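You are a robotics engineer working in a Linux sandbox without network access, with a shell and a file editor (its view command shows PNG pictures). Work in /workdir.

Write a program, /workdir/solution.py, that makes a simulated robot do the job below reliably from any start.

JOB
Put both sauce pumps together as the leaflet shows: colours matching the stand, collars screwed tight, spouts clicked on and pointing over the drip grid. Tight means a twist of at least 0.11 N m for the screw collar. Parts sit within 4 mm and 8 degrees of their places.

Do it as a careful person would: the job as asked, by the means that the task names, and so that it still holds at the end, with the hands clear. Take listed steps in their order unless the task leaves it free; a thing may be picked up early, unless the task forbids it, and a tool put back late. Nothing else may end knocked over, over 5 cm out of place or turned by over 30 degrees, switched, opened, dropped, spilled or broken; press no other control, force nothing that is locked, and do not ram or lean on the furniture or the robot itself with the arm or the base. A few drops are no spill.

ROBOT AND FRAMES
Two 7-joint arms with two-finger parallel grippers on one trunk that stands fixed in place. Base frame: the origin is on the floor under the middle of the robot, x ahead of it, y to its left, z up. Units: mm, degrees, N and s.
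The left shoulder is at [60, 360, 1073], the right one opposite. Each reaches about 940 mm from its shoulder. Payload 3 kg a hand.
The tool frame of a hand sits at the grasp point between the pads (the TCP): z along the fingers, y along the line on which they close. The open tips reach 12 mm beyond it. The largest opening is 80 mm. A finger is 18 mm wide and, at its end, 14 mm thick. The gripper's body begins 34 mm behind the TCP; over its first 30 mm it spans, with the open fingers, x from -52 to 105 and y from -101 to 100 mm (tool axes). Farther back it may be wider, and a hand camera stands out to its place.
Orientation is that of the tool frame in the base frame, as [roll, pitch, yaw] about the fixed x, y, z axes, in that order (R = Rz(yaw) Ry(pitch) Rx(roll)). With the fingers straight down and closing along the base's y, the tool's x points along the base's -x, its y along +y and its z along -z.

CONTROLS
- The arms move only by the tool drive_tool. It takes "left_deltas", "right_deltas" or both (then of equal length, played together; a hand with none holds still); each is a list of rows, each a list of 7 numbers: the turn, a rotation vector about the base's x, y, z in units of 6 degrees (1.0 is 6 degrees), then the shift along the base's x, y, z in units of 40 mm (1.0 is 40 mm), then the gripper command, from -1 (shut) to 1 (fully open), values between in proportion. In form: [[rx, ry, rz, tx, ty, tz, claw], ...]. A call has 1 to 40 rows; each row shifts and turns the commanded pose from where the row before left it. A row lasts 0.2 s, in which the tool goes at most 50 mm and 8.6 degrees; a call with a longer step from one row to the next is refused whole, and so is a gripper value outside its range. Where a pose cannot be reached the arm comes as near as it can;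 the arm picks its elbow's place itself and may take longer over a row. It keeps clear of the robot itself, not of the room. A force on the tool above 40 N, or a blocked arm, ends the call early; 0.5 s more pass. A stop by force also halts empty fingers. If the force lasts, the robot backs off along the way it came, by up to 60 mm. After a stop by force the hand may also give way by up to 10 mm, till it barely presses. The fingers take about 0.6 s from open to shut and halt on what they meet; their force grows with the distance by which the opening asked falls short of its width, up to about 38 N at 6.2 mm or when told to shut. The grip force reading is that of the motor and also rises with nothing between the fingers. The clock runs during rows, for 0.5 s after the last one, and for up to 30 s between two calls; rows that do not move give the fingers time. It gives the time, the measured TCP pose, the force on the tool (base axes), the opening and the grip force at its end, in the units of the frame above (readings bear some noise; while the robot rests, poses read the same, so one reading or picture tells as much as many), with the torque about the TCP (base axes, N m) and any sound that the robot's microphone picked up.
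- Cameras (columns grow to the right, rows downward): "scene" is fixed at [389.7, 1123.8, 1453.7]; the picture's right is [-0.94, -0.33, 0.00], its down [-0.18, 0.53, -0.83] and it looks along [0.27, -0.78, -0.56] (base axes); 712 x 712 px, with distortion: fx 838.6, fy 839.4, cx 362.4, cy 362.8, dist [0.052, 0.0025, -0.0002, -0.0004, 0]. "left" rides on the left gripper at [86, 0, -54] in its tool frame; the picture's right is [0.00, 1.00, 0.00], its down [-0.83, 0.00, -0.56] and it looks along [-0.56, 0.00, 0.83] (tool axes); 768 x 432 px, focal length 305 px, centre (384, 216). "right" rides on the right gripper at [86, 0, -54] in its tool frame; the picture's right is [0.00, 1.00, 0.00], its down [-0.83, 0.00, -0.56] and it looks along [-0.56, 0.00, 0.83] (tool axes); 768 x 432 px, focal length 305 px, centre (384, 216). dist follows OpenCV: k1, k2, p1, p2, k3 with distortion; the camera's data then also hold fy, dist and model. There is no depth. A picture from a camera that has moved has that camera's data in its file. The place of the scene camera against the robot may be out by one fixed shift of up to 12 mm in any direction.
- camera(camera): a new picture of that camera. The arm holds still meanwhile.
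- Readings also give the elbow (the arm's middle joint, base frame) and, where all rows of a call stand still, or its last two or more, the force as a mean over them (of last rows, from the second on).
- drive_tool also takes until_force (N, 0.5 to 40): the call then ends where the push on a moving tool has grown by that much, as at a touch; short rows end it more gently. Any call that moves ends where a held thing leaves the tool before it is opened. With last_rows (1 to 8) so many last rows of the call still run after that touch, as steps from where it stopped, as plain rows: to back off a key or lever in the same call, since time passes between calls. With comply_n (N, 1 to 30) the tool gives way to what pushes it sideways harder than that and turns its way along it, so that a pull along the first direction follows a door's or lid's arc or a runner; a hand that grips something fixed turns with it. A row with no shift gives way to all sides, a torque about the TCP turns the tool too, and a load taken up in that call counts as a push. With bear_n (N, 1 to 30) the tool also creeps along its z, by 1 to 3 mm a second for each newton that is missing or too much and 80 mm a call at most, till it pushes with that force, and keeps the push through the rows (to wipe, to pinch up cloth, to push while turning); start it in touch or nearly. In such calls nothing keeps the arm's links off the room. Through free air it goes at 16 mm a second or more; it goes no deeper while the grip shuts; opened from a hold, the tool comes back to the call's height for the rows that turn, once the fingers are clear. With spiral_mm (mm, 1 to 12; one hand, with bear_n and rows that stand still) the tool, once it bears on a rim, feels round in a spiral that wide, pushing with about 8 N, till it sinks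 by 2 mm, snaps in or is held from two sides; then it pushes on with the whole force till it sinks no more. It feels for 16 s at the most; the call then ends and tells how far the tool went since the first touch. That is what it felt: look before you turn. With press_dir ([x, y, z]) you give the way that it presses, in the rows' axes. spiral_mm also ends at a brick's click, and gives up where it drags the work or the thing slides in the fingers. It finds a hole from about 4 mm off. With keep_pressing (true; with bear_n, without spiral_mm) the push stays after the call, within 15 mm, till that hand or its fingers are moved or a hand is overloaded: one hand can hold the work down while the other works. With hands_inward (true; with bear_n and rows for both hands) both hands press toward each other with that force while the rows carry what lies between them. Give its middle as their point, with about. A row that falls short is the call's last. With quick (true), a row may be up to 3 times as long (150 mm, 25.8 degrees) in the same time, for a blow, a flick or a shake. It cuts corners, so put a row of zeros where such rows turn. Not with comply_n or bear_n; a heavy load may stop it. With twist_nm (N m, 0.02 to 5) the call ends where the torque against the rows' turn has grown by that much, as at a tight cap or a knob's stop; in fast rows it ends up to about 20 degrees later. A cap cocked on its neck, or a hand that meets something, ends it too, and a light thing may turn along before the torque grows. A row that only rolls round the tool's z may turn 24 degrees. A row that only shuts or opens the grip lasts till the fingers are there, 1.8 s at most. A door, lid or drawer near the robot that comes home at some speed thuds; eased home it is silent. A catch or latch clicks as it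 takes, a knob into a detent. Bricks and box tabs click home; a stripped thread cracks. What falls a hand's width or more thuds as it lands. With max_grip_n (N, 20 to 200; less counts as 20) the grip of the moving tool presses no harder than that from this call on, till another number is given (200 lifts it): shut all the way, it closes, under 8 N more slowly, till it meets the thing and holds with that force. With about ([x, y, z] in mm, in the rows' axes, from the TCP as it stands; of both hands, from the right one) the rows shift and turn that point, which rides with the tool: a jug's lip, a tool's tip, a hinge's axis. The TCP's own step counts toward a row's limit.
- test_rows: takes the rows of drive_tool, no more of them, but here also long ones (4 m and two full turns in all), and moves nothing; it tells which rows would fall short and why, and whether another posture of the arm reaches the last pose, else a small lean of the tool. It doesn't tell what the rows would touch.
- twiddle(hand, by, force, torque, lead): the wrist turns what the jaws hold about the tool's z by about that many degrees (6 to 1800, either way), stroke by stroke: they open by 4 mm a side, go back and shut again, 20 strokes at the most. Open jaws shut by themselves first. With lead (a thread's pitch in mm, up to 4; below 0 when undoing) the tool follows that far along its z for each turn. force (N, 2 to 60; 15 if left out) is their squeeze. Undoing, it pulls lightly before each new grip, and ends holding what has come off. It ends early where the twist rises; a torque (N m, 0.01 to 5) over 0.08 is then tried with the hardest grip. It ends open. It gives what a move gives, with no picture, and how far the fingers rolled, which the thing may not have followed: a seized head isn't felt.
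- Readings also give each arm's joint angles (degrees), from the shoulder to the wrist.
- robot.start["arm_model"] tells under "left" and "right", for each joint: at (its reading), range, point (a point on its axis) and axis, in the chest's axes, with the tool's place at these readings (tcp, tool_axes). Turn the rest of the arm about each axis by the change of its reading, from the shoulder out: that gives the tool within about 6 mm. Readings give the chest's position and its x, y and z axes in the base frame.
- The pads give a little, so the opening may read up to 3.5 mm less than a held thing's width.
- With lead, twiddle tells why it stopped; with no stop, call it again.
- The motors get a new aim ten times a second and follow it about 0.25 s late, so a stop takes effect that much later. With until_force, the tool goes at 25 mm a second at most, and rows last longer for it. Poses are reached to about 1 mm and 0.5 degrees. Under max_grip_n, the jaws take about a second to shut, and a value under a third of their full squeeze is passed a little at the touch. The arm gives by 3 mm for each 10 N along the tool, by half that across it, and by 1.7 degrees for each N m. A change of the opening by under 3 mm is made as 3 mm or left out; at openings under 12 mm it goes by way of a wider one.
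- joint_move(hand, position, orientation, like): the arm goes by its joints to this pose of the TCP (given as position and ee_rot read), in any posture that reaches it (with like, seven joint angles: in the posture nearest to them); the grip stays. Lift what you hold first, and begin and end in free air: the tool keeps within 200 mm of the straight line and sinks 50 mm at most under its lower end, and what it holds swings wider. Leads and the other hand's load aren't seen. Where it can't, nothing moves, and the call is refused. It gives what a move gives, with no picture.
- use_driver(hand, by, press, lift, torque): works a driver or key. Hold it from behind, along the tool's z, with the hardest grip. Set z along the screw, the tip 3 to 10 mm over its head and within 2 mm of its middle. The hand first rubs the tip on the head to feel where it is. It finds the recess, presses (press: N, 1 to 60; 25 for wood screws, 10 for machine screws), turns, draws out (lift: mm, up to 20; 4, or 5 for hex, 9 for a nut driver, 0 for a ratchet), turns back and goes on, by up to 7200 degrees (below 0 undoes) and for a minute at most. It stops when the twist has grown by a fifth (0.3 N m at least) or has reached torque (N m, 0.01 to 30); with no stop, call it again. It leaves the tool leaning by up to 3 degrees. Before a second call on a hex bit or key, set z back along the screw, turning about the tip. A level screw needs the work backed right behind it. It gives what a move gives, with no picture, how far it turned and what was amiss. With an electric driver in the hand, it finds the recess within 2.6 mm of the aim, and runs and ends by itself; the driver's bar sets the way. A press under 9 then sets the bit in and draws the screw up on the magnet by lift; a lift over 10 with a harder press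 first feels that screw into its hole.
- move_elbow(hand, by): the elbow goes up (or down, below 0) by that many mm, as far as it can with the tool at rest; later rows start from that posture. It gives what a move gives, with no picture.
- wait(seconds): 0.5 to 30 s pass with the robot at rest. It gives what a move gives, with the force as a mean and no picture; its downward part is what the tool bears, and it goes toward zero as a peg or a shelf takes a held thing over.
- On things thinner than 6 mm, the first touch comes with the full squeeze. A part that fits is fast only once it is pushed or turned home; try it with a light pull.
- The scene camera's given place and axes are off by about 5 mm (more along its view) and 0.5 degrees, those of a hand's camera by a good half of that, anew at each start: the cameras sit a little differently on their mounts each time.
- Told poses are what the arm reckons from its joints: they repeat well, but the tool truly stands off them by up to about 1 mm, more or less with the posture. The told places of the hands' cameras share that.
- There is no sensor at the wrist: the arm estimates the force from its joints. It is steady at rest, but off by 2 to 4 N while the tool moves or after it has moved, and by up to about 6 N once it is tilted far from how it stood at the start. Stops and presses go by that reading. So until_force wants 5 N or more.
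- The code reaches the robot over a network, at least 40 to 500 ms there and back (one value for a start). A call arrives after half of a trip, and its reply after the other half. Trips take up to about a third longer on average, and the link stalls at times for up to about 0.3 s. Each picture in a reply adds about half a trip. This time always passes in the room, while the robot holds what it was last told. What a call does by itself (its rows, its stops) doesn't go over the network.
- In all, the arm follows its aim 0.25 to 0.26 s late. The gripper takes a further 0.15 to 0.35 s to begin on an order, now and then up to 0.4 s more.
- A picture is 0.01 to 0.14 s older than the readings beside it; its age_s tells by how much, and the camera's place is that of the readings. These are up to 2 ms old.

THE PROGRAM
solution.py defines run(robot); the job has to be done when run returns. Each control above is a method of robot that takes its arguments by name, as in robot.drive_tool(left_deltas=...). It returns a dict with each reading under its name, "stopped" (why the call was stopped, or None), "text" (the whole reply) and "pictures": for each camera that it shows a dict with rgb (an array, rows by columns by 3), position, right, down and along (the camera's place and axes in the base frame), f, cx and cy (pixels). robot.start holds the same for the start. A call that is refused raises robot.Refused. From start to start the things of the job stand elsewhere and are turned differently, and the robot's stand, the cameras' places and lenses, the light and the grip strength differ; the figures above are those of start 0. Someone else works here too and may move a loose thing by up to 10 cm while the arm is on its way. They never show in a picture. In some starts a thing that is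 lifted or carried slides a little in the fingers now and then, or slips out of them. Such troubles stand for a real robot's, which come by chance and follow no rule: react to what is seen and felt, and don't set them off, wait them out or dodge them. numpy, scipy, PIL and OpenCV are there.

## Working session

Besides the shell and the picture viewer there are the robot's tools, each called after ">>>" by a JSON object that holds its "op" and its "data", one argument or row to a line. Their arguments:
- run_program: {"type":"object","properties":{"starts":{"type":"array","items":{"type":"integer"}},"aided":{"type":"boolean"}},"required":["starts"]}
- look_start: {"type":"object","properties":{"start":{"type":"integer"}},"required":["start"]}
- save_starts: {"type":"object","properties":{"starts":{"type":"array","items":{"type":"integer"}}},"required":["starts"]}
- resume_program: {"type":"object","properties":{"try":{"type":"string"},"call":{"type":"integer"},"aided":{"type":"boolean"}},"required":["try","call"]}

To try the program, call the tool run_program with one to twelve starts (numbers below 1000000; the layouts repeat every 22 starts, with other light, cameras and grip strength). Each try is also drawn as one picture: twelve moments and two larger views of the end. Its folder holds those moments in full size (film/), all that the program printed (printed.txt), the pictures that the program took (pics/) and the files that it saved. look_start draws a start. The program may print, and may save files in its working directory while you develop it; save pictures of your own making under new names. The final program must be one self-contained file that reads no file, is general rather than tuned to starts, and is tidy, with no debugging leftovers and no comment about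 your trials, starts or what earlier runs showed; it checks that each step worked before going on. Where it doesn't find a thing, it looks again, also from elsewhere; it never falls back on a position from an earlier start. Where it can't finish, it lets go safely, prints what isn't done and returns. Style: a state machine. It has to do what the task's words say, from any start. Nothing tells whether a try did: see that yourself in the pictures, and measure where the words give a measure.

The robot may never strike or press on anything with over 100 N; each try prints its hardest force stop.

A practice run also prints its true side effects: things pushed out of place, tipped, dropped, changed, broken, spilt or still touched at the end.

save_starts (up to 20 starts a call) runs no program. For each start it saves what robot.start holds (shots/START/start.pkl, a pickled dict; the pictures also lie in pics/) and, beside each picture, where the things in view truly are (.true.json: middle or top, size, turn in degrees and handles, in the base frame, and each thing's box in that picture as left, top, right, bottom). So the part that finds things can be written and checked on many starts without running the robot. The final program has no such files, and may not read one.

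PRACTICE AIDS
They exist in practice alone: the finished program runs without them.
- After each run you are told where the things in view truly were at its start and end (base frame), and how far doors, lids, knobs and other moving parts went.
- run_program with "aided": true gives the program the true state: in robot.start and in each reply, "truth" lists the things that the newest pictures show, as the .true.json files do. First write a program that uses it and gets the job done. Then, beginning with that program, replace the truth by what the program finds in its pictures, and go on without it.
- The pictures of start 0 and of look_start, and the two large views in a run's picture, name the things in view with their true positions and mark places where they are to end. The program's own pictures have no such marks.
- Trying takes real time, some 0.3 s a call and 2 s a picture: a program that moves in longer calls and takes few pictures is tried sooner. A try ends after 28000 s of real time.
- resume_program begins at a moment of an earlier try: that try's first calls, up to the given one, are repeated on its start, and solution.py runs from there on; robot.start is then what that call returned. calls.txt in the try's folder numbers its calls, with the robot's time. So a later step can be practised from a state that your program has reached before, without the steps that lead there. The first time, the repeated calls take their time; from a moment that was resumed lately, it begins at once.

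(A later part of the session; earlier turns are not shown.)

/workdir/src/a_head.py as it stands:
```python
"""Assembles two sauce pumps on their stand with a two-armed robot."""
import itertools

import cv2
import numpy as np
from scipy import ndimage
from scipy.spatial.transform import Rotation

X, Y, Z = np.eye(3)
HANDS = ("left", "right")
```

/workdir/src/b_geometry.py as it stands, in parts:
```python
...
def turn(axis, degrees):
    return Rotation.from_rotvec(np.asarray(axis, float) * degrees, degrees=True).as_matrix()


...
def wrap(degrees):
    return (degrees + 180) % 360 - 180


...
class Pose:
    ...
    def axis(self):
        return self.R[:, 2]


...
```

```bash
cd /workdir
python3 - <<'EOF'
import pickle
d=pickle.load(open('shots/0/start.pkl','rb'))
print(d.keys())
import pprint
pprint.pprint(d['arm_model'],width=200,compact=True)
print({k:(v if k!='rgb' else v.shape) for k,v in d['pictures']['left'].items()})
print({k:(v if k!='rgb' else v.shape) for k,v in d['pictures']['scene'].items()})
EOF
cat tmp/dims.py | head -150
```

```text
dict_keys(['stopped', 'text', 'clock', 'left_position', 'left_ee_rot', 'left_contact_force', 'left_moment', 'left_finger_gap', 'left_finger_force', 'left_joint angles', 'left_elbow', 'right_position', 'right_ee_rot', 'right_contact_force', 'right_moment', 'right_finger_gap', 'right_finger_force', 'right_joint angles', 'right_elbow', 'chest position', 'chest axes', 'pictures', 'arm_model'])
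{'left': {'at': [-61.79, -16.53, 1.01, 147.94, 0.39, 48.58, -61.0],
          'axis': [[0.0, 0.0, -1.0], [-0.8812, 0.4727, 0.0], [0.1345, 0.2507, -0.9587], [-0.8731, 0.4875, 0.005], [-0.3627, -0.6564, 0.6616], [-0.8753, 0.4836, -0.0001], [-0.0001, 0.0, 1.0]],
          'point': [[60.0, 360.0, 0.0], [60.0, 360.0, 0.0], [17.5, 280.8, 302.9], [56.2, 349.8, 326.4], [222.3, 649.3, 134.2], [222.3, 649.3, 134.2], [264.9, 726.4, 27.2]],
          'range': [[-164.0, 164.0], [-99.0, 99.0], [-164.0, 164.0], [6.0, 174.0], [-164.0, 164.0], [-33.0, 179.0], [-209.0, 119.0]],
          'slides': [False, False, False, False, False, False, False],
          'tcp': [264.9, 726.4, -72.8],
          'tool_axes': [[-1.0, -0.0013, -0.0001], [-0.0013, 1.0, 0.0], [0.0001, 0.0, -1.0]]},
 'right': {'at': [33.83, -0.14, 4.88, 119.77, 0.01, 60.35, 38.69],
           'axis': [[0.0, 0.0, 1.0], [-0.5567, 0.8307, 0.0], [-0.002, -0.0014, 1.0], [-0.6254, 0.7803, -0.0002], [0.6783, 0.5436, -0.4944], [-0.6254, 0.7803, -0.0001], [0.0003, 0.0002, -1.0]],
           'point': [[60.0, -360.0, 0.0], [60.0, -360.0, 0.0], [59.4, -360.4, 316.0], [123.7, -308.8, 316.2], [416.0, -74.6, 198.1], [416.0, -74.6, 198.1], [484.7, -19.5, 91.1]],
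           'range': [[-164.0, 164.0], [-99.0, 99.0], [-164.0, 164.0], [6.0, 174.0], [-164.0, 164.0], [-33.0, 179.0], [-209.0, 119.0]],
           'slides': [False, False, False, False, False, False, False],
           'tcp': [484.8, -19.5, -8.9],
           'tool_axes': [[-1.0, -0.0004, -0.0003], [-0.0004, 1.0, 0.0002], [0.0003, 0.0002, -1.0]]}}
{'position': array([ 178.3,  725.9, 1054.9]), 'right': array([-0.0016,  1.    , -0.    ]), 'down': array([0.8274, 0.0013, 0.5616]), 'along': array([ 5.616e-01,  8.000e-04, -8.274e-01]), 'f': 305.0, 'cx': 384.0, 'cy': 216.0, 'age_s': 0.033, 'rgb': (432, 768, 3)}
{'position': array([ 389.7, 1123.8, 1453.7]), 'right': array([-0.9438, -0.3304,  0.    ]), 'down': array([-0.1843,  0.5266, -0.8299]), 'along': array([ 0.2742, -0.7833, -0.558 ]), 'f': 838.6, 'cx': 362.4, 'cy': 362.8, 'fy': 839.4, 'dist': array([ 0.052 ,  0.0025, -0.0002, -0.0004,  0.    ]), 'model': 'radial', 'age_s': 0.024, 'rgb': (712, 712, 3)}
import sys,pickle
exec(open('/workdir/src/a_head.py').read()); exec(open('/workdir/src/b_geometry.py').read())
from scipy.optimize import least_squares
from PIL import Image
np.set_printoptions(precision=2,suppress=True,linewidth=170)
def sym(a): return (-a/2,a/2)
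D=dict(
 rack=dict(w=330,l=290,ax=100,ay=-60,aw=36,ai=28,ah=84,bx=0,by=-88,bw=14,bi=9,bh=13,cx=0,cy=0,cw=24,ci=17,ch=20,dx=0,dy=88,dw=26,di=19,dh=20),
 jar=dict(w=56,l=70,h=90,t=2),
 stand=dict(w=190,y0=-36,y1=70,h=50,f=-70,th=4,tw=190,px=45,pw=60,p0=-24,p1=52,s0=-36,s1=-26,sa=8,sb=82),
 barrel=dict(tr=4,t1=24,b0=28,br=12,pl0=76,plw=50,pll=64,p0=82,p1=91,nr=14,n1=106,bore=9.5,w=56,l=70),
 collar=dict(r=18.5,h=19,hole=5.5),
 plunger=dict(r=8.5,h=12,sr=4.5,s1=61,top=63,tr=3),
 spring=dict(r=8,h=34), ball=dict(r=7),
 spout=dict(r=14,h=22,nz=15,nr=4,ny=55,ey=65,ez=5),
)
def build(k,d):
    g=type('o',(),d)
    if k=='rack':
        so=[Box(sym(g.w),sym(g.l),(0,8))];m=[]
        for c in 'abcd':
            x,y,w,i,h=[d[c+s] for s in 'xywih']
            so.append(Box((x-w/2,x+w/2),(y-w/2,y+w/2),(8,h)));m.append(rectangle((x-i/2,x+i/2),(y-i/2,y+i/2),h,4))
        return Shape(so,4,m)
    if k=='jar': return Shape([Box(sym(g.w),sym(g.l),(0,g.h))],4,[rectangle(sym(g.w-2*g.t),sym(g.l-2*g.t),g.h,4)])
    if k=='stand':
        m=[rectangle((s*g.px-g.pw/2,s*g.px+g.pw/2),(g.p0,g.p1),g.h,4) for s in (1,-1)]+[rectangle((s*g.sa,s*g.sb),(g.s0,g.s1),g.h+.01,4) for s in (1,-1)]
        return Shape([Box(sym(g.w),(g.y0,g.y1),(0,g.h)),Box(sym(g.tw),(g.f,g.y0),(0,g.th))],4,m)
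    if k=='barrel': return Shape([Round(0,g.t1,g.tr),Round(g.t1,g.b0,g.tr,g.br,rims=(1,)),Round(g.b0,g.pl0,g.br,rims=()),Box(sym(g.plw),sym(g.pll),(g.pl0,g.p0)),Box(sym(g.w),sym(g.l),(g.p0,g.p1)),Round(g.p1,g.n1,g.nr,rims=(1,))],2,[circle(g.n1*Z,Z,g.bore,2)])
    if k=='collar': return Shape([Round(0,g.h,g.r)],2,[circle(g.h*Z,Z,g.hole,2)])
    if k=='plunger': return Shape([Round(0,g.h,g.r),Round(g.h,g.s1,g.sr,rims=(1,)),Round(g.s1,g.top,g.sr,g.tr,rims=(1,))],2)
    if k=='spring': return Shape([Round(0,g.h,g.r)],2)
    if k=='ball': return Shape([Sphere((0,0,7),g.r)],2)
    if k=='spout': return Shape([Round(0,g.h,g.r),Round((0,-12,g.nz),(0,-g.ny,g.nz),g.nr,rims=()),Round((0,-g.ny,g.nz),(0,-g.ey,g.ez),g.nr,rims=(1,))],2)
def P(x,y,z,yaw): return Pose((x,y,z),turn(Z,yaw))
B=[['rack',P(764,530,740,-1)],['jar',P(821,635,748,16)],['stand',P(677,211,740,101)],['barrel',P(946,378,740,-170)],['collar',P(669,421,748,0)],['plunger',P(691,356,740,0)],['spring',P(613,457,748,0)],['ball',P(736,669,748,0)],['spout',P(725,564,748,-44)@Pose((0,26.5,0))]]
S=[s['pic'] for s in pickle.load(open('/workdir/runs/004_start0/shots.pkl','rb')) if s['tag']!='fing']+[s['pic'] for s in pickle.load(open('/workdir/runs/003_start0/shots.pkl','rb')) if s['cam']=='left']
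def campose(p): 
    R=np.stack([p['right'],p['down'],p['along']],1); u,_,v=np.linalg.svd(R); return Pose(p['position'],u@v)
CAM=[campose(p) for p in S]
def tw(v): return Pose(v[3:],Rotation.from_rotvec(v[:3],degrees=True).as_matrix())
def proj(c,Pw):
    q=c.local(Pw); return np.stack([384+305*q[:,0]/q[:,2]-.5,216+305*q[:,1]/q[:,2]-.5],1),q[:,2]
IM=[cv2.GaussianBlur(np.sqrt(p['rgb'].astype('f4')+4),(0,0),0.7) for p in S]
fm=np.zeros((432,768),'u1')
for s in (0,1):
    pts=np.array([(95,432),(130,390),(195,345),(222,296),(278,296),(284,330),(268,378),(240,378),(200,432)])
    if s: pts=np.stack([772-pts[:,0],pts[:,1]],1)
    cv2.fillPoly(fm,[pts],1)
def allpts(sh,eye): return np.vstack([sh.edges]+[s.limbs(eye,sh.step) for s in sh.outlined])
def search(im,uv,n,w):
    o=np.arange(-w-1,w+1.01,.5); t=np.stack([-n[:,1],n[:,0]],1); prof=0
    for k in (-1.5,0,1.5):
        q=uv[:,None]+o[None,:,None]*n[:,None]+k*t[:,None]
        prof=prof+cv2.remap(im,q[...,0].astype('f4'),q[...,1].astype('f4'),cv2.INTER_CUBIC)/3
    g=np.linalg.norm(prof[:,2:]-prof[:,:-2],axis=2); o=o[1:-1]
    pk=(g[:,1:-1]>=g[:,:-2])&(g[:,1:-1]>g[:,2:])
    sc=np.where(pk,np.minimum(g[:,1:-1],1)*np.exp(-.5*(o[1:-1]/(.6*w))**2),0); i=sc.argmax(1)+1; r=np.arange(len(i))
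    a,b,c=g[r,i-1],g[r,i],g[r,i+1]
    return o[i]+.25*(a-c)/np.minimum(a-2*b+c,-1e-6),np.where(sc.max(1)>0,b,0)
state=dict(mount=np.zeros(6),view=np.zeros((len(S),6)))
def cam(i): return CAM[i]@tw(state['mount'])@tw(state['view'][i])
def match(bi,w):
    k,pose=B[bi]; sh=build(k,D[k]); out=[]; shapes=[build(kk,D[kk]) for kk,_ in B]
    for i in range(len(S)):
        c=cam(i); eye=pose.local(c.p); e=allpts(sh,eye); Pw=pose(e[:,:3]); uv,z=proj(c,Pw)
        ok=(z>30)&(uv[:,0]>6)&(uv[:,0]<762)&(uv[:,1]>6)&(uv[:,1]<426)
        if not ok.any(): continue
        ok[ok]&=fm[uv[ok,1].astype(int),uv[ok,0].astype(int)]==0
        ok&=~sh.hides(eye,e[:,:3],-.12)
        for j,(kk,pp) in enumerate(B):
            if j!=bi: ok&=~shapes[j].hides(pp.local(c.p),pp.local(Pw),1.5 if kk!='rack' else -.5)
        if ok.sum()<5: continue
        t=unit(proj(c,pose(e[:,:3]+.1*e[:,3:]))[0]-uv); n=np.stack([-t[:,1],t[:,0]],1)
        idx=np.nonzero(ok)[0]; o,g=search(IM[i],uv[idx],n[idx],w); good=g>.1
        out.append((i,idx[good],n[idx][good],(uv[idx]+o[:,None]*n[idx])[good],np.minimum(g[good]/.5,1),len(e),eye))
    return out
def overlay(ids,out,box=None,k=2):
    ims=[]
    for i in ids:
        im=cv2.resize(S[i]['rgb'],None,fx=k,fy=k,interpolation=cv2.INTER_CUBIC); c=cam(i)
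        for kk,pose in B:
            e=build(kk,D[kk]).outline(pose.local(c.p)); uv,z=proj(c,pose(e[:,:3]))
            for u in ((uv[z>20]+.5)*k).astype(int): cv2.circle(im,tuple(int(a) for a in u),1,(0,255,255),-1)
        ims.append(im)
    Image.fromarray(np.vstack(ims)).save(out)
if __name__=='__main__': overlay([1,28-1],'/workdir/tmp/a.png')
```

```bash
cd /workdir && cat > src/d_kinematics.py <<'EOF'


# --------------------------------------------------------------------------
# The arms' kinematics
# --------------------------------------------------------------------------

SHOULDERS = {"left": np.array([60.0, 360, 1073]), "right": np.array([60.0, -360, 1073])}
JOINT_SIGNS = {"left": np.array([-1, 1, -1, 1, -1, 1, -1]), "right": np.ones(7)}
JOINT_RANGES = np.array([(-164, 164), (-99, 99), (-164, 164), (6, 174), (-164, 164), (-33, 179), (-209, 119)])
UPPER_ARM, FOREARM, WRIST = np.array([(82.5, 0, 316), (-82.5, 0, 384), (-88, 0, 207)])
LONGEST_STRETCH = 708.0
DOWN = np.diag([-1.0, 1, -1])


def turns(axis, radians):
    """A stack of rotations about the y (1) or the z (2) axis."""
    i, j = (axis + 1) % 3, (axis + 2) % 3
    out = np.zeros(np.shape(radians) + (3, 3))
    out[..., axis, axis] = 1
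    out[..., i, i] = out[..., j, j] = np.cos(radians)
    out[..., j, i] = np.sin(radians)
    out[..., i, j] = -out[..., j, i]
    return out


def forward(hand, joints):
    """Elbows, wrists, the wrists' hinge axes and the tool's places and rotations for rows of joint angles."""
    q = np.radians(joints * JOINT_SIGNS[hand]).T
    upper = turns(2, q[0]) @ turns(1, q[1]) @ turns(2, q[2])
    lower = upper @ turns(1, q[3])
    end = lower @ turns(2, q[4]) @ turns(1, q[5])
    elbow = SHOULDERS[hand] + upper @ UPPER_ARM
    wrist = elbow + lower @ FOREARM
    return elbow, wrist, end[..., 1], wrist + end @ WRIST, end @ turns(2, q[6])


def postures(hand, places, rotations):
    """For each tool pose the most comfortable joint angles and their strain (infinite if out of reach)."""
    rolls = np.radians(np.arange(-199, 110, 4.0)) * JOINT_SIGNS[hand][6]
    reach = np.einsum("nij,ni->nj", rotations, places - SHOULDERS[hand])
    wrist = np.einsum("kij,nj->nki", turns(2, rolls), reach) - WRIST
    stretch = np.linalg.norm(wrist, axis=2)
    a, b = np.linalg.norm(UPPER_ARM), np.linalg.norm(FOREARM)
    slant, bend = np.arctan2(UPPER_ARM[0], UPPER_ARM[2]), np.arctan2(FOREARM[0], FOREARM[2])
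    q4 = slant - bend + np.arccos(np.clip((stretch ** 2 - a * a - b * b) / (2 * a * b), -1, 1))
    side, ahead = a * np.sin(slant - q4) + FOREARM[0], a * np.cos(slant - q4) + FOREARM[2]
    pose, roll = np.nonzero((stretch < LONGEST_STRETCH) & (np.abs(wrist[..., 1]) < np.abs(side)))
    pose, roll = np.tile(pose, 2), np.tile(roll, 2)
    wrist, stretch, q4, side, ahead = (v[pose, roll] for v in (wrist, stretch, q4, side, ahead))
    q5 = np.arcsin(-wrist[:, 1] / side)
    q5[len(q5) // 2:] = np.pi - q5[len(q5) // 2:]
    q6 = np.arctan2(side * np.cos(q5), ahead) - np.arctan2(wrist[:, 0], wrist[:, 2])
    upper = rotations[pose] @ turns(2, -rolls[roll]) @ turns(1, -q6) @ turns(2, -q5) @ turns(1, -q4)
    flip = np.where(upper[:, 2, 0] > 0, -1, 1)
    joints = wrap(np.degrees(np.stack([np.arctan2(flip * upper[:, 1, 2], flip * upper[:, 0, 2]),
                                       flip * np.arccos(np.clip(upper[:, 2, 2], -1, 1)),
                                       np.arctan2(flip * upper[:, 2, 1], -flip * upper[:, 2, 0]),
                                       q4, q5, q6, q6], 1)))
    joints[:, 6] = np.degrees(rolls[roll])
    joints *= JOINT_SIGNS[hand]
    room = np.minimum(joints - JOINT_RANGES[:, 0], JOINT_RANGES[:, 1] - joints)
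    strain = (4 * upper[:, 2, 1] ** 2 + (joints[:, 4] / 90) ** 2 + (np.maximum(stretch - 670, 0) / 40) ** 2
              + (np.maximum(28 - room, 0) ** 2).sum(1) / 500)
    strain[(room.min(1) < 8) | (upper[:, 2] @ UPPER_ARM < 0)] = np.inf
    order = np.argsort(-strain)
    best, least = np.zeros((len(places), 7)), np.full(len(places), np.inf)
    best[pose[order]], least[pose[order]] = joints[order], strain[order]
    return best, least


def posture(hand, pose):
    joints, strain = postures(hand, pose.p[None], pose.R[None])
    return joints[0] if np.isfinite(strain[0]) else None
EOF
cat > tmp/tk.py <<'EOF'
import time
for f in ('a_head','b_geometry','d_kinematics'): exec(open(f'/workdir/src/{f}.py').read())
np.set_printoptions(precision=1,suppress=True,linewidth=170)
def tool(az,tilt,spin): return turn(Z,az)@turn(Y,-tilt)@turn(Z,spin)@DOWN
for h,p,R in [('left',(665,161,876),tool(0,0,-20)),('left',(742,585,763),tool(0,0,46)),('left',(946,378,830),tool(0,40,-170)),('right',(700,0,770),tool(30,45,180)),('left',(700,200,870),tool(90,45,0)),('left',(700,200,870),tool(90,45,180)),('left',(700,200,870),tool(-90,45,180)),('left',(700,200,890),tool(-15,85,180)),('left',(640,200,890),tool(180,30,180)),('right',(484.9,-19.6,1064),DOWN)]:
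    q,s=postures(h,np.array([p],float),R[None]); e,w,hx,t,Rr=forward(h,q)
    print(h,p,q[0],s,'err',np.abs(t-p).max().round(2),np.abs(Rr-R).max().round(3),'elbow',e[0],'wrist',w[0])
N=1000; Rr=np.array([tool(np.random.rand()*360,np.random.rand()*50,np.random.rand()*360) for _ in range(N)]); p=np.random.rand(N,3)*[300,600,100]+[600,0,760]
t=time.time(); q,s=postures('left',p,Rr); print(time.time()-t,np.isfinite(s).mean())
EOF
python3 tmp/tk.py
```

```text
left (665, 161, 876) [ 20.7  29.4  -2.6 107.7   1.9  43.   -3. ] [0.] err 0.0 0.0 elbow [ 273.7  283.5 1307.8] wrist [ 580.8  186.7 1083. ]
left (742, 585, 763) [-19.9  54.4   2.   81.8  -2.4  43.8  29. ] [0.] err 0.0 0.0 elbow [ 347.7  460.9 1190. ] wrist [657.8 559.3 970. ]
left (946, 378, 830) [  -2.5   72.4    2.2   53.5   -1.8   14.2 -171. ] [0.6] err 0.0 0.0 elbow [ 386.   370.9 1089.9] wrist [745.5 376.5 932. ]
right (700, 0, 770) [  28.9   56.    -0.   102.5   -1.9  -23.5 -179. ] [0.7] err 0.0 0.0 elbow [ 329.7 -210.9 1181.1] wrist [ 520.1 -105.6  854.2]
left (700, 200, 870) [ 63.7  62.  -54.2  85.7   5.   67.9 109. ] [2.7] err 0.0 0.0 elbow [ 253.6  119.2 1179. ] wrist [ 616.8   73.9 1036.6]
left (700, 200, 870) [ 26.   45.4  -1.9  83.6 -40.   77.  -47. ] [0.2] err 0.0 0.0 elbow [ 315.5  238.5 1236.2] wrist [ 635.6   96.1 1058.8]
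left (700, 200, 870) [ -4.6  36.1  11.3 102.7  52.2  51.5  57. ] [0.4] err 0.0 0.0 elbow [ 312.2  364.2 1280.5] wrist [ 626.2  312.5 1050.3]
left (700, 200, 890) [ 101.1  124.7  -77.3  120.1 -162.2   37.6  109. ] [inf] err 0.0 0.0 elbow [ 91.1  99.8 878.1] wrist [476.9 173.6 879.5]
left (640, 200, 890) [ 8.6 39.4  6.  85.9  3.3 84.1 13. ] [0.] err 0.0 0.0 elbow [ 319.6  312.2 1265.3] wrist [ 669.2  219.8 1112.1]
right (484.9, -19.6, 1064) [-48.4  -2.   86.6 119.7   2.3  60.4  37. ] [0.] err 0.0 0.0 elbow [ 117.5 -300.7 1389. ] wrist [ 414.6  -72.6 1271. ]
0.05183267593383789 0.706
```

```bash
cd /workdir && python3 - <<'EOF'
s=open('src/d_kinematics.py').read()
s=s.replace("""    strain = (4 * upper[:, 2, 1] ** 2 + (joints[:, 4] / 90) ** 2 + (np.maximum(stretch - 670, 0) / 40) ** 2
              + (np.maximum(28 - room, 0) ** 2).sum(1) / 500)""","""    strain = (4 * upper[:, 2, 1] ** 2 + (joints[:, 2] / 120) ** 2 + (joints[:, 4] / 90) ** 2
              + (np.maximum(stretch - 670, 0) / 40) ** 2 + (np.maximum(28 - room, 0) ** 2).sum(1) / 500)""")
open('src/d_kinematics.py','w').write(s)
EOF
cat > tmp/s1.py <<'EOF'
import pickle,time
def run(robot):
    t0=time.time(); out=[]
    def jm(h,x,y,yaw,z=1000):
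        P=Pose((x,y,z),turn(Z,yaw)@DOWN); q=posture(h,P)
        if q is None: print('no ik',h,x,y,yaw); return None
        try: r=robot.joint_move(hand=h,position=P.p.tolist(),orientation=Rotation.from_matrix(P.R).as_euler('xyz',degrees=True).tolist(),like=q.tolist())
        except robot.Refused as e: print('refused',h,x,y,yaw,e); return None
        print(h,x,y,yaw,r['clock'],r['stopped'],np.round(np.array(r[h+'_joint angles'])-q).tolist(),round(time.time()-t0))
        return r
    def view(h,*a):
        r=jm(h,*a)
        if r:
            c=robot.camera(camera=h); out.append(dict(hand=h,pic=c['pictures'][h],truth=c.get('truth'),reply={k:v for k,v in r.items() if k not in('pictures','truth')}))
    view('left',620,700,0)
    for v in [(620,100,0),(620,-100,0),(620,-300,0),(770,-250,0),(740,0,0),(700,80,-90),(750,-100,-90),(750,-290,90),(740,-60,90),(760,-120,180)]: view('right',*v)
    jm('right',600,-480,0,1050)
    for v in [(770,620,0),(770,380,0),(620,480,0),(620,240,0),(750,320,90),(720,90,90),(760,330,-90),(750,700,-90),(790,500,-180),(790,230,-180)]: view('left',*v)
    pickle.dump(out,open('survey.pkl','wb'))
EOF
cat src/a_head.py src/b_geometry.py src/d_kinematics.py tmp/s1.py > solution.py
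```

```text
(no output)
```

>>> {"op": "run_program", "data": {
  "starts": [100,101,102,103],
  "aided": true
}}

```text
start 100: the program ran to its end; ended at 57 s after 43 calls; force stops 0; side effects: none; picture: runs/016_start100/film.png
truly, at the start (base frame, mm): pump stand middle [669.0, 202.0, 765.0], turned -108.0 degrees; sesame oil jar middle [846.0, 640.0, 793.0], turned 158.0 degrees; pump barrel middle [829.0, 349.0, 793.0], turned 97.0 degrees; valve ball middle [783.0, 414.0, 755.0], turned 140.0 degrees; pump spring middle [719.0, 509.0, 765.0], turned 104.0 degrees; pump plunger middle [619.0, 644.0, 779.0], turned -116.0 degrees; soy sauce jar middle [812.0, -271.0, 790.0], turned 147.0 degrees; pump barrel middle [805.0, -159.0, 767.0], turned -175.0 degrees; valve ball middle [743.0, 44.0, 755.0], turned 140.0 degrees; pump spring middle [613.0, -79.0, 765.0], turned 136.0 degrees; pump plunger middle [665.0, -160.0, 779.0], turned 50.0 degrees; screw collar middle [641.0, 600.0, 757.0], turned -1.0 degrees; sesame oil spout middle [737.0, 633.0, 759.0], turned 121.0 degrees; screw collar middle [649.0, -11.0, 757.0], turned 148.0 degrees; soy sauce spout middle [599.0, -190.0, 753.0], turned 102.0 degrees; pump rack middle [748.0, -98.0, 782.0], turned -87.0 degrees
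truly, at the end (base frame, mm): pump stand middle [669.0, 202.0, 765.0], turned -108.0 degrees; sesame oil jar middle [846.0, 640.0, 793.0], turned 158.0 degrees; pump barrel middle [829.0, 349.0, 793.0], turned 97.0 degrees; valve ball middle [783.0, 414.0, 755.0], turned 140.0 degrees; pump spring middle [719.0, 509.0, 765.0], turned 104.0 degrees; pump plunger middle [619.0, 644.0, 779.0], turned -116.0 degrees; soy sauce jar middle [812.0, -271.0, 790.0], turned 147.0 degrees; pump barrel middle [805.0, -159.0, 767.0], turned -175.0 degrees; valve ball middle [743.0, 44.0, 755.0], turned 140.0 degrees; pump spring middle [613.0, -79.0, 765.0], turned 136.0 degrees; pump plunger middle [665.0, -160.0, 779.0], turned 50.0 degrees; screw collar middle [641.0, 600.0, 757.0], turned -1.0 degrees; sesame oil spout middle [737.0, 633.0, 759.0], turned 121.0 degrees; screw collar middle [649.0, -11.0, 757.0], turned 148.0 degrees; soy sauce spout middle [599.0, -190.0, 753.0], turned 102.0 degrees; sauce pumps leaflet middle [1123.0, 244.0, 873.0], turned -79.0 degrees
left 620 700 0 2.9 None [-0.0, -0.0, 0.0, 0.0, -0.0, -0.0, -0.0] 2
right 620 100 0 4.6 None [-1.0, -0.0, 1.0, 0.0, -0.0, 0.0, 0.0] 4
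right 620 -100 0 7.1 None [-2.0, 0.0, 2.0, -0.0, -1.0, 0.0, 0.0] 6
right 620 -300 0 8.4 None [-1.0, 0.0, 1.0, -0.0, -0.0, 0.0, 0.0] 8
right 770 -250 0 11.1 None [0.0, -0.0, 0.0, 0.0, -0.0, -0.0, 0.0] 11
right 740 0 0 12.6 None [0.0, 0.0, 0.0, -0.0, -0.0, 0.0, 0.0] 13
right 700 80 -90 15.4 None [-0.0, -1.0, 2.0, 0.0, -2.0, -1.0, 0.0] 15
right 750 -100 -90 17.5 None [-0.0, -0.0, 0.0, 0.0, 0.0, 0.0, -0.0] 17
right 750 -290 90 22.8 None [-1.0, 0.0, 1.0, -0.0, -1.0, 0.0, 0.0] 22
right 740 -60 90 24.3 None [0.0, 0.0, -0.0, -0.0, 0.0, 0.0, 0.0] 24
right 760 -120 180 27.3 None [-1.0, -0.0, 2.0, 0.0, -1.0, -0.0, 1.0] 26
right 600 -480 0 31.7 None [7.0, -0.0, -7.0, -0.0, 0.0, 0.0, -0.0] 30
left 770 620 0 33.5 None [0.0, -0.0, -1.0, 0.0, 0.0, -0.0, -0.0] 32
left 770 380 0 35.1 None [-0.0, -0.0, 0.0, 0.0, -0.0, -0.0, 0.0] 34
left 620 480 0 37.7 None [1.0, 0.0, -2.0, -0.0, 0.0, 0.0, -0.0] 36
left 620 240 0 40.0 None [-0.0, 0.0, 0.0, 0.0, -0.0, -0.0, -0.0] 39
left 750 320 90 43.5 None [0.0, -0.0, -0.0, 0.0, -0.0, -0.0, 0.0] 42
left 720 90 90 45.3 None [-1.0, -0.0, 1.0, 0.0, -1.0, -0.0, 1.0] 44
left 760 330 -90 50.7 None [-1.0, 0.0, 1.0, 0.0, -1.0, -0.0, 0.0] 49
left 750 700 -90 52.3 None [0.0, 0.0, -0.0, -0.0, 0.0, 0.0, -0.0] 51
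left 790 500 -180 54.8 None [-1.0, 0.0, 1.0, -0.0, -1.0, 0.0, 0.0] 53
left 790 230 -180 56.6 None [-0.0, -0.0, 0.0, 0.0, -0.0, 0.0, 0.0] 55

start 101: the program ran to its end; ended at 64 s after 43 calls; force stops 0; side effects: none; picture: runs/016_start101/film.png
truly, at the start (base frame, mm): pump stand middle [747.0, 220.0, 765.0], turned -179.0 degrees; sesame oil jar middle [929.0, 625.0, 793.0], turned 110.0 degrees; pump barrel middle [842.0, 375.0, 767.0], turned -7.0 degrees; valve ball middle [663.0, 490.0, 755.0], turned -141.0 degrees; pump spring middle [657.0, 443.0, 765.0], turned 112.0 degrees; pump plunger middle [585.0, 367.0, 771.0], turned 148.0 degrees; soy sauce jar middle [854.0, -242.0, 793.0], turned -132.0 degrees; pump barrel middle [869.0, -120.0, 767.0], turned 161.0 degrees; valve ball middle [759.0, -241.0, 755.0], turned -162.0 degrees; pump spring middle [726.0, -180.0, 765.0], turned 16.0 degrees; pump plunger middle [726.0, -22.0, 779.0], turned -100.0 degrees; screw collar middle [731.0, 648.0, 757.0], turned -103.0 degrees; sesame oil spout middle [644.0, 632.0, 759.0], turned -92.0 degrees; screw collar middle [667.0, 29.0, 757.0], turned 26.0 degrees; soy sauce spout middle [616.0, -220.0, 753.0], turned 45.0 degrees
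truly, at the end (base frame, mm): pump stand middle [747.0, 220.0, 765.0], turned -179.0 degrees; sesame oil jar middle [929.0, 625.0, 793.0], turned 110.0 degrees; pump barrel middle [842.0, 375.0, 767.0], turned -7.0 degrees; valve ball middle [663.0, 490.0, 755.0], turned -141.0 degrees; pump spring middle [657.0, 443.0, 765.0], turned 112.0 degrees; pump plunger middle [585.0, 367.0, 771.0], turned 148.0 degrees; soy sauce jar middle [854.0, -242.0, 793.0], turned -132.0 degrees; pump barrel middle [869.0, -120.0, 767.0], turned 161.0 degrees; valve ball middle [759.0, -241.0, 755.0], turned -162.0 degrees; pump spring middle [726.0, -180.0, 765.0], turned 16.0 degrees; pump plunger middle [726.0, -22.0, 779.0], turned -100.0 degrees; screw collar middle [731.0, 648.0, 757.0], turned -103.0 degrees; sesame oil spout middle [644.0, 632.0, 759.0], turned -92.0 degrees; screw collar middle [667.0, 29.0, 757.0], turned 26.0 degrees; soy sauce spout middle [616.0, -220.0, 753.0], turned 45.0 degrees; sauce pumps leaflet middle [1107.0, 191.0, 873.0], turned -100.0 degrees
left 620 700 0 2.9 None [1.0, -0.0, -1.0, 0.0, 1.0, 0.0, -1.0] 2
right 620 100 0 6.7 None [-0.0, 0.0, 0.0, -0.0, -0.0, 0.0, 0.0] 5
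right 620 -100 0 9.3 None [-2.0, -0.0, 2.0, -0.0, -1.0, -0.0, 0.0] 8
right 620 -300 0 11.6 None [-0.0, -0.0, 0.0, 0.0, -0.0, -0.0, 0.0] 10
right 770 -250 0 14.5 None [1.0, 0.0, -1.0, -0.0, 0.0, 0.0, -0.0] 13
right 740 0 0 16.3 None [0.0, 0.0, -1.0, -0.0, 0.0, 0.0, -0.0] 14
right 700 80 -90 19.3 None [-1.0, -1.0, 2.0, 0.0, -2.0, -1.0, 0.0] 17
right 750 -100 -90 21.4 None [-0.0, -0.0, 0.0, 0.0, -0.0, -0.0, 0.0] 19
right 750 -290 90 26.9 None [-1.0, 0.0, 1.0, -0.0, -0.0, 0.0, 0.0] 23
right 740 -60 90 28.8 None [-0.0, 0.0, 0.0, -0.0, -0.0, 0.0, 0.0] 25
right 760 -120 180 32.0 None [-1.0, -0.0, 2.0, 0.0, -1.0, 0.0, 1.0] 28
right 600 -480 0 36.6 None [8.0, -0.0, -9.0, 0.0, 0.0, -0.0, -0.0] 32
left 770 620 0 39.2 None [1.0, -0.0, -2.0, 0.0, 1.0, -0.0, -1.0] 34
left 770 380 0 40.9 None [-0.0, -0.0, 0.0, 1.0, -0.0, -0.0, 0.0] 36
left 620 480 0 43.0 None [2.0, -0.0, -2.0, 0.0, 0.0, 0.0, -0.0] 38
left 620 240 0 44.7 None [-1.0, -0.0, 1.0, 0.0, -0.0, 0.0, 0.0] 40
left 750 320 90 48.4 None [1.0, 0.0, -1.0, -0.0, 1.0, 0.0, -0.0] 43
left 720 90 90 51.1 None [-0.0, 0.0, 1.0, -0.0, -0.0, 0.0, 0.0] 46
left 760 330 -90 57.4 None [-2.0, 0.0, 3.0, -0.0, -1.0, 0.0, 1.0] 51
left 750 700 -90 59.3 None [-0.0, 0.0, 0.0, -0.0, 0.0, 0.0, -0.0] 53
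left 790 500 -180 62.0 None [-1.0, 0.0, 1.0, -0.0, -1.0, 0.0, 0.0] 56
left 790 230 -180 63.9 None [-0.0, 0.0, 1.0, -0.0, -1.0, 0.0, 0.0] 58

start 102: the program ran to its end; ended at 72 s after 43 calls; force stops 0; side effects: none; picture: runs/016_start102/film.png
truly, at the start (base frame, mm): pump stand middle [681.0, 203.0, 765.0], turned -74.0 degrees; sesame oil jar middle [937.0, 340.0, 785.0], turned -52.0 degrees; pump barrel middle [831.0, 675.0, 793.0], turned 117.0 degrees; valve ball middle [630.0, 599.0, 755.0], turned -55.0 degrees; pump spring middle [699.0, 550.0, 765.0], turned 144.0 degrees; pump plunger middle [681.0, 442.0, 779.0], turned -110.0 degrees; soy sauce jar middle [822.0, -287.0, 785.0], turned -93.0 degrees; pump barrel middle [817.0, 17.0, 767.0], turned 159.0 degrees; valve ball middle [666.0, -64.0, 755.0], turned 53.0 degrees; pump spring middle [719.0, -62.0, 765.0], turned 136.0 degrees; pump plunger middle [641.0, -209.0, 779.0], turned -173.0 degrees; screw collar middle [769.0, 366.0, 757.0], turned 3.0 degrees; sesame oil spout middle [613.0, 511.0, 759.0], turned 0.0 degrees; screw collar middle [583.0, -203.0, 755.0], turned -100.0 degrees; soy sauce spout middle [723.0, -235.0, 759.0], turned 78.0 degrees
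truly, at the end (base frame, mm): pump stand middle [681.0, 203.0, 765.0], turned -74.0 degrees; valve ball middle [630.0, 599.0, 755.0], turned -55.0 degrees; pump spring middle [699.0, 550.0, 765.0], turned 144.0 degrees; pump plunger middle [681.0, 442.0, 779.0], turned -110.0 degrees; soy sauce jar middle [822.0, -287.0, 785.0], turned -93.0 degrees; pump barrel middle [817.0, 17.0, 767.0], turned 159.0 degrees; valve ball middle [666.0, -64.0, 755.0], turned 53.0 degrees; pump spring middle [719.0, -62.0, 765.0], turned 136.0 degrees; pump plunger middle [641.0, -209.0, 779.0], turned -173.0 degrees; screw collar middle [769.0, 366.0, 757.0], turned 3.0 degrees; sesame oil spout middle [613.0, 511.0, 759.0], turned 0.0 degrees; screw collar middle [583.0, -203.0, 755.0], turned -100.0 degrees; soy sauce spout middle [723.0, -235.0, 759.0], turned 78.0 degrees; pump rack middle [758.0, 515.0, 782.0], turned -90.0 degrees; sauce pumps leaflet middle [1135.0, 257.0, 873.0], turned -86.0 degrees; pump rack middle [758.0, -95.0, 782.0], turned -90.0 degrees
left 620 700 0 2.2 None [2.0, 0.0, -2.0, -0.0, 1.0, 0.0, -0.0] 2
right 620 100 0 5.6 None [-1.0, 0.0, 1.0, -0.0, -1.0, 0.0, 0.0] 5
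right 620 -100 0 8.8 None [-2.0, 0.0, 3.0, -0.0, -1.0, 0.0, 1.0] 8
right 620 -300 0 11.0 None [-0.0, 0.0, -0.0, 0.0, 0.0, -0.0, 0.0] 10
right 770 -250 0 14.5 None [0.0, -0.0, -0.0, 0.0, -0.0, -0.0, 0.0] 13
right 740 0 0 16.7 None [0.0, -0.0, 0.0, 0.0, -0.0, -0.0, 0.0] 15
right 700 80 -90 20.4 None [-0.0, -1.0, 2.0, 0.0, -2.0, -0.0, 0.0] 19
right 750 -100 -90 23.1 None [-0.0, -0.0, 0.0, 0.0, -0.0, -0.0, 0.0] 21
right 750 -290 90 29.1 None [-1.0, 0.0, 1.0, -0.0, -0.0, 0.0, 0.0] 26
right 740 -60 90 31.3 None [-0.0, 0.0, 0.0, -0.0, -0.0, 0.0, 0.0] 29
right 760 -120 180 35.0 None [-2.0, -0.0, 2.0, -0.0, -2.0, -0.0, 1.0] 32
right 600 -480 0 40.2 None [8.0, -0.0, -8.0, 0.0, 1.0, -0.0, -0.0] 36
left 770 620 0 42.4 None [1.0, -0.0, -2.0, 0.0, 2.0, 0.0, -1.0] 38
left 770 380 0 44.6 None [-0.0, -0.0, 0.0, 0.0, -0.0, -0.0, -0.0] 41
left 620 480 0 47.4 None [2.0, -0.0, -2.0, -0.0, 1.0, 0.0, -0.0] 43
left 620 240 0 50.4 None [-1.0, 0.0, 1.0, -0.0, 0.0, 0.0, -0.0] 46
left 750 320 90 54.0 None [0.0, 0.0, -0.0, -0.0, -0.0, 0.0, 0.0] 49
left 720 90 90 56.7 None [-1.0, 0.0, 1.0, -0.0, -1.0, 0.0, 0.0] 52
left 760 330 -90 63.4 None [-2.0, 0.0, 3.0, -0.0, -2.0, 0.0, 1.0] 57
left 750 700 -90 65.9 None [0.0, 0.0, -0.0, -0.0, 0.0, 0.0, -0.0] 60
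left 790 500 -180 69.1 None [-1.0, 0.0, 1.0, -0.0, -1.0, 0.0, 0.0] 63
left 790 230 -180 71.6 None [-0.0, 0.0, 0.0, -0.0, -0.0, 0.0, 0.0] 65

start 103: the program ran to its end; ended at 81 s after 43 calls; force stops 0; side effects: none; picture: runs/016_start103/film.png
truly, at the start (base frame, mm): pump stand middle [712.0, 214.0, 765.0], turned 12.0 degrees; sesame oil jar middle [863.0, 568.0, 793.0], turned -92.0 degrees; pump barrel middle [826.0, 418.0, 767.0], turned -60.0 degrees; valve ball middle [776.0, 568.0, 755.0], turned -151.0 degrees; pump spring middle [741.0, 608.0, 765.0], turned 44.0 degrees; pump plunger middle [717.0, 527.0, 779.0], turned -4.0 degrees; soy sauce jar middle [843.0, -100.0, 793.0], turned -78.0 degrees; pump barrel middle [873.0, 11.0, 767.0], turned 138.0 degrees; valve ball middle [610.0, -111.0, 755.0], turned -79.0 degrees; pump spring middle [794.0, -183.0, 765.0], turned 94.0 degrees; pump plunger middle [586.0, 15.0, 771.0], turned -120.0 degrees; screw collar middle [755.0, 669.0, 755.0], turned 145.0 degrees; sesame oil spout middle [634.0, 684.0, 750.0], turned 164.0 degrees; screw collar middle [667.0, -158.0, 757.0], turned 133.0 degrees; soy sauce spout middle [708.0, -244.0, 759.0], turned 34.0 degrees; pump rack middle [775.0, -94.0, 782.0], turned -91.0 degrees
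truly, at the end (base frame, mm): pump stand middle [712.0, 214.0, 765.0], turned 12.0 degrees; sesame oil jar middle [863.0, 568.0, 793.0], turned -92.0 degrees; pump barrel middle [826.0, 418.0, 767.0], turned -60.0 degrees; valve ball middle [776.0, 568.0, 755.0], turned -151.0 degrees; pump spring middle [741.0, 608.0, 765.0], turned 44.0 degrees; pump plunger middle [717.0, 527.0, 779.0], turned -4.0 degrees; soy sauce jar middle [843.0, -100.0, 793.0], turned -78.0 degrees; pump barrel middle [873.0, 11.0, 767.0], turned 138.0 degrees; valve ball middle [610.0, -111.0, 755.0], turned -79.0 degrees; pump spring middle [794.0, -183.0, 765.0], turned 94.0 degrees; pump plunger middle [586.0, 15.0, 771.0], turned -120.0 degrees; screw collar middle [755.0, 669.0, 755.0], turned 145.0 degrees; sesame oil spout middle [634.0, 684.0, 750.0], turned 164.0 degrees; screw collar middle [667.0, -158.0, 757.0], turned 133.0 degrees; soy sauce spout middle [708.0, -244.0, 759.0], turned 34.0 degrees; sauce pumps leaflet middle [1113.0, 219.0, 873.0], turned -96.0 degrees
left 620 700 0 2.5 None [1.0, 0.0, -1.0, -0.0, 0.0, 0.0, -0.0] 2
right 620 100 0 4.6 None [-1.0, 0.0, 2.0, -0.0, -1.0, 0.0, 1.0] 4
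right 620 -100 0 8.0 None [-0.0, -0.0, 0.0, 0.0, -0.0, -0.0, 0.0] 7
right 620 -300 0 10.6 None [-4.0, -0.0, 4.0, 0.0, -1.0, -0.0, 1.0] 9
right 770 -250 0 14.4 None [0.0, -0.0, -0.0, 0.0, 0.0, -0.0, -0.0] 12
right 740 0 0 17.7 None [-0.0, -0.0, -0.0, 0.0, 0.0, -0.0, -0.0] 15
right 700 80 -90 21.4 None [-0.0, -1.0, 2.0, 0.0, -2.0, -1.0, 0.0] 19
right 750 -100 -90 25.0 None [0.0, -0.0, -0.0, 0.0, 0.0, -0.0, -0.0] 22
right 750 -290 90 31.3 None [-0.0, 0.0, 0.0, -0.0, -0.0, 0.0, 0.0] 27
right 740 -60 90 34.6 None [-0.0, 0.0, 0.0, -0.0, -0.0, 0.0, 0.0] 30
right 760 -120 180 39.4 None [-2.0, -0.0, 2.0, 0.0, -2.0, -0.0, 1.0] 34
right 600 -480 0 44.9 None [11.0, -0.0, -11.0, -0.0, 1.0, 0.0, -0.0] 39
left 770 620 0 47.7 None [1.0, -0.0, -2.0, 0.0, 1.0, -0.0, -1.0] 42
left 770 380 0 50.4 None [-0.0, -0.0, 0.0, 0.0, -0.0, -0.0, -0.0] 44
left 620 480 0 54.0 None [2.0, 0.0, -2.0, -0.0, 0.0, 0.0, -0.0] 47
left 620 240 0 57.3 None [-1.0, -0.0, 1.0, -0.0, -0.0, 0.0, 0.0] 50
left 750 320 90 61.0 None [-0.0, 0.0, -0.0, -0.0, -0.0, 0.0, -0.0] 54
left 720 90 90 63.9 None [-1.0, -0.0, 1.0, -0.0, -1.0, 0.0, 1.0] 56
left 760 330 -90 71.1 None [-2.0, 0.0, 3.0, -0.0, -2.0, 0.0, 1.0] 62
left 750 700 -90 73.7 None [-0.0, 0.0, 0.0, -1.0, -0.0, 1.0, -0.0] 65
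left 790 500 -180 77.1 None [-1.0, -0.0, 1.0, 0.0, -1.0, -0.0, 0.0] 68
left 790 230 -180 80.0 None [-0.0, 0.0, 1.0, -1.0, -0.0, 1.0, 0.0] 70
```

```bash
cd /workdir; ls -la --time-style=full-iso runs/*start10*/survey.pkl; cat runs/*start100/printed.txt
```

```text
-rw-r--r-- 1 agent agent 20993115 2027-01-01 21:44:40.642185885 +0000 runs/016_start100/survey.pkl
-rw-r--r-- 1 agent agent 20993084 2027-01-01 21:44:43.198186007 +0000 runs/016_start101/survey.pkl
-rw-r--r-- 1 agent agent 20993119 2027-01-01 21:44:50.590186361 +0000 runs/016_start102/survey.pkl
-rw-r--r-- 1 agent agent 20992983 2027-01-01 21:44:56.034186621 +0000 runs/016_start103/survey.pkl
left 620 700 0 2.9 None [-0.0, -0.0, 0.0, 0.0, -0.0, -0.0, -0.0] 2
right 620 100 0 4.6 None [-1.0, -0.0, 1.0, 0.0, -0.0, 0.0, 0.0] 4
right 620 -100 0 7.1 None [-2.0, 0.0, 2.0, -0.0, -1.0, 0.0, 0.0] 6
right 620 -300 0 8.4 None [-1.0, 0.0, 1.0, -0.0, -0.0, 0.0, 0.0] 8
right 770 -250 0 11.1 None [0.0, -0.0, 0.0, 0.0, -0.0, -0.0, 0.0] 11
right 740 0 0 12.6 None [0.0, 0.0, 0.0, -0.0, -0.0, 0.0, 0.0] 13
right 700 80 -90 15.4 None [-0.0, -1.0, 2.0, 0.0, -2.0, -1.0, 0.0] 15
right 750 -100 -90 17.5 None [-0.0, -0.0, 0.0, 0.0, 0.0, 0.0, -0.0] 17
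right 750 -290 90 22.8 None [-1.0, 0.0, 1.0, -0.0, -1.0, 0.0, 0.0] 22
right 740 -60 90 24.3 None [0.0, 0.0, -0.0, -0.0, 0.0, 0.0, 0.0] 24
right 760 -120 180 27.3 None [-1.0, -0.0, 2.0, 0.0, -1.0, -0.0, 1.0] 26
right 600 -480 0 31.7 None [7.0, -0.0, -7.0, -0.0, 0.0, 0.0, -0.0] 30
left 770 620 0 33.5 None [0.0, -0.0, -1.0, 0.0, 0.0, -0.0, -0.0] 32
left 770 380 0 35.1 None [-0.0, -0.0, 0.0, 0.0, -0.0, -0.0, 0.0] 34
left 620 480 0 37.7 None [1.0, 0.0, -2.0, -0.0, 0.0, 0.0, -0.0] 36
left 620 240 0 40.0 None [-0.0, 0.0, 0.0, 0.0, -0.0, -0.0, -0.0] 39
left 750 320 90 43.5 None [0.0, -0.0, -0.0, 0.0, -0.0, -0.0, 0.0] 42
left 720 90 90 45.3 None [-1.0, -0.0, 1.0, 0.0, -1.0, -0.0, 1.0] 44
left 760 330 -90 50.7 None [-1.0, 0.0, 1.0, 0.0, -1.0, -0.0, 0.0] 49
left 750 700 -90 52.3 None [0.0, 0.0, -0.0, -0.0, 0.0, 0.0, -0.0] 51
left 790 500 -180 54.8 None [-1.0, 0.0, 1.0, -0.0, -1.0, 0.0, 0.0] 53
left 790 230 -180 56.6 None [-0.0, -0.0, 0.0, 0.0, -0.0, 0.0, 0.0] 55
```

```bash
cd /workdir && df -h . | tail -1 && sed -i "s/^        print(h,x,y,yaw,r\['clock'\].*$/        pass/" tmp/s1.py && cat src/a_head.py src/b_geometry.py src/d_kinematics.py tmp/s1.py > solution.py
```

```text
/dev/vda        252G  1.9G   80G   3% /
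```

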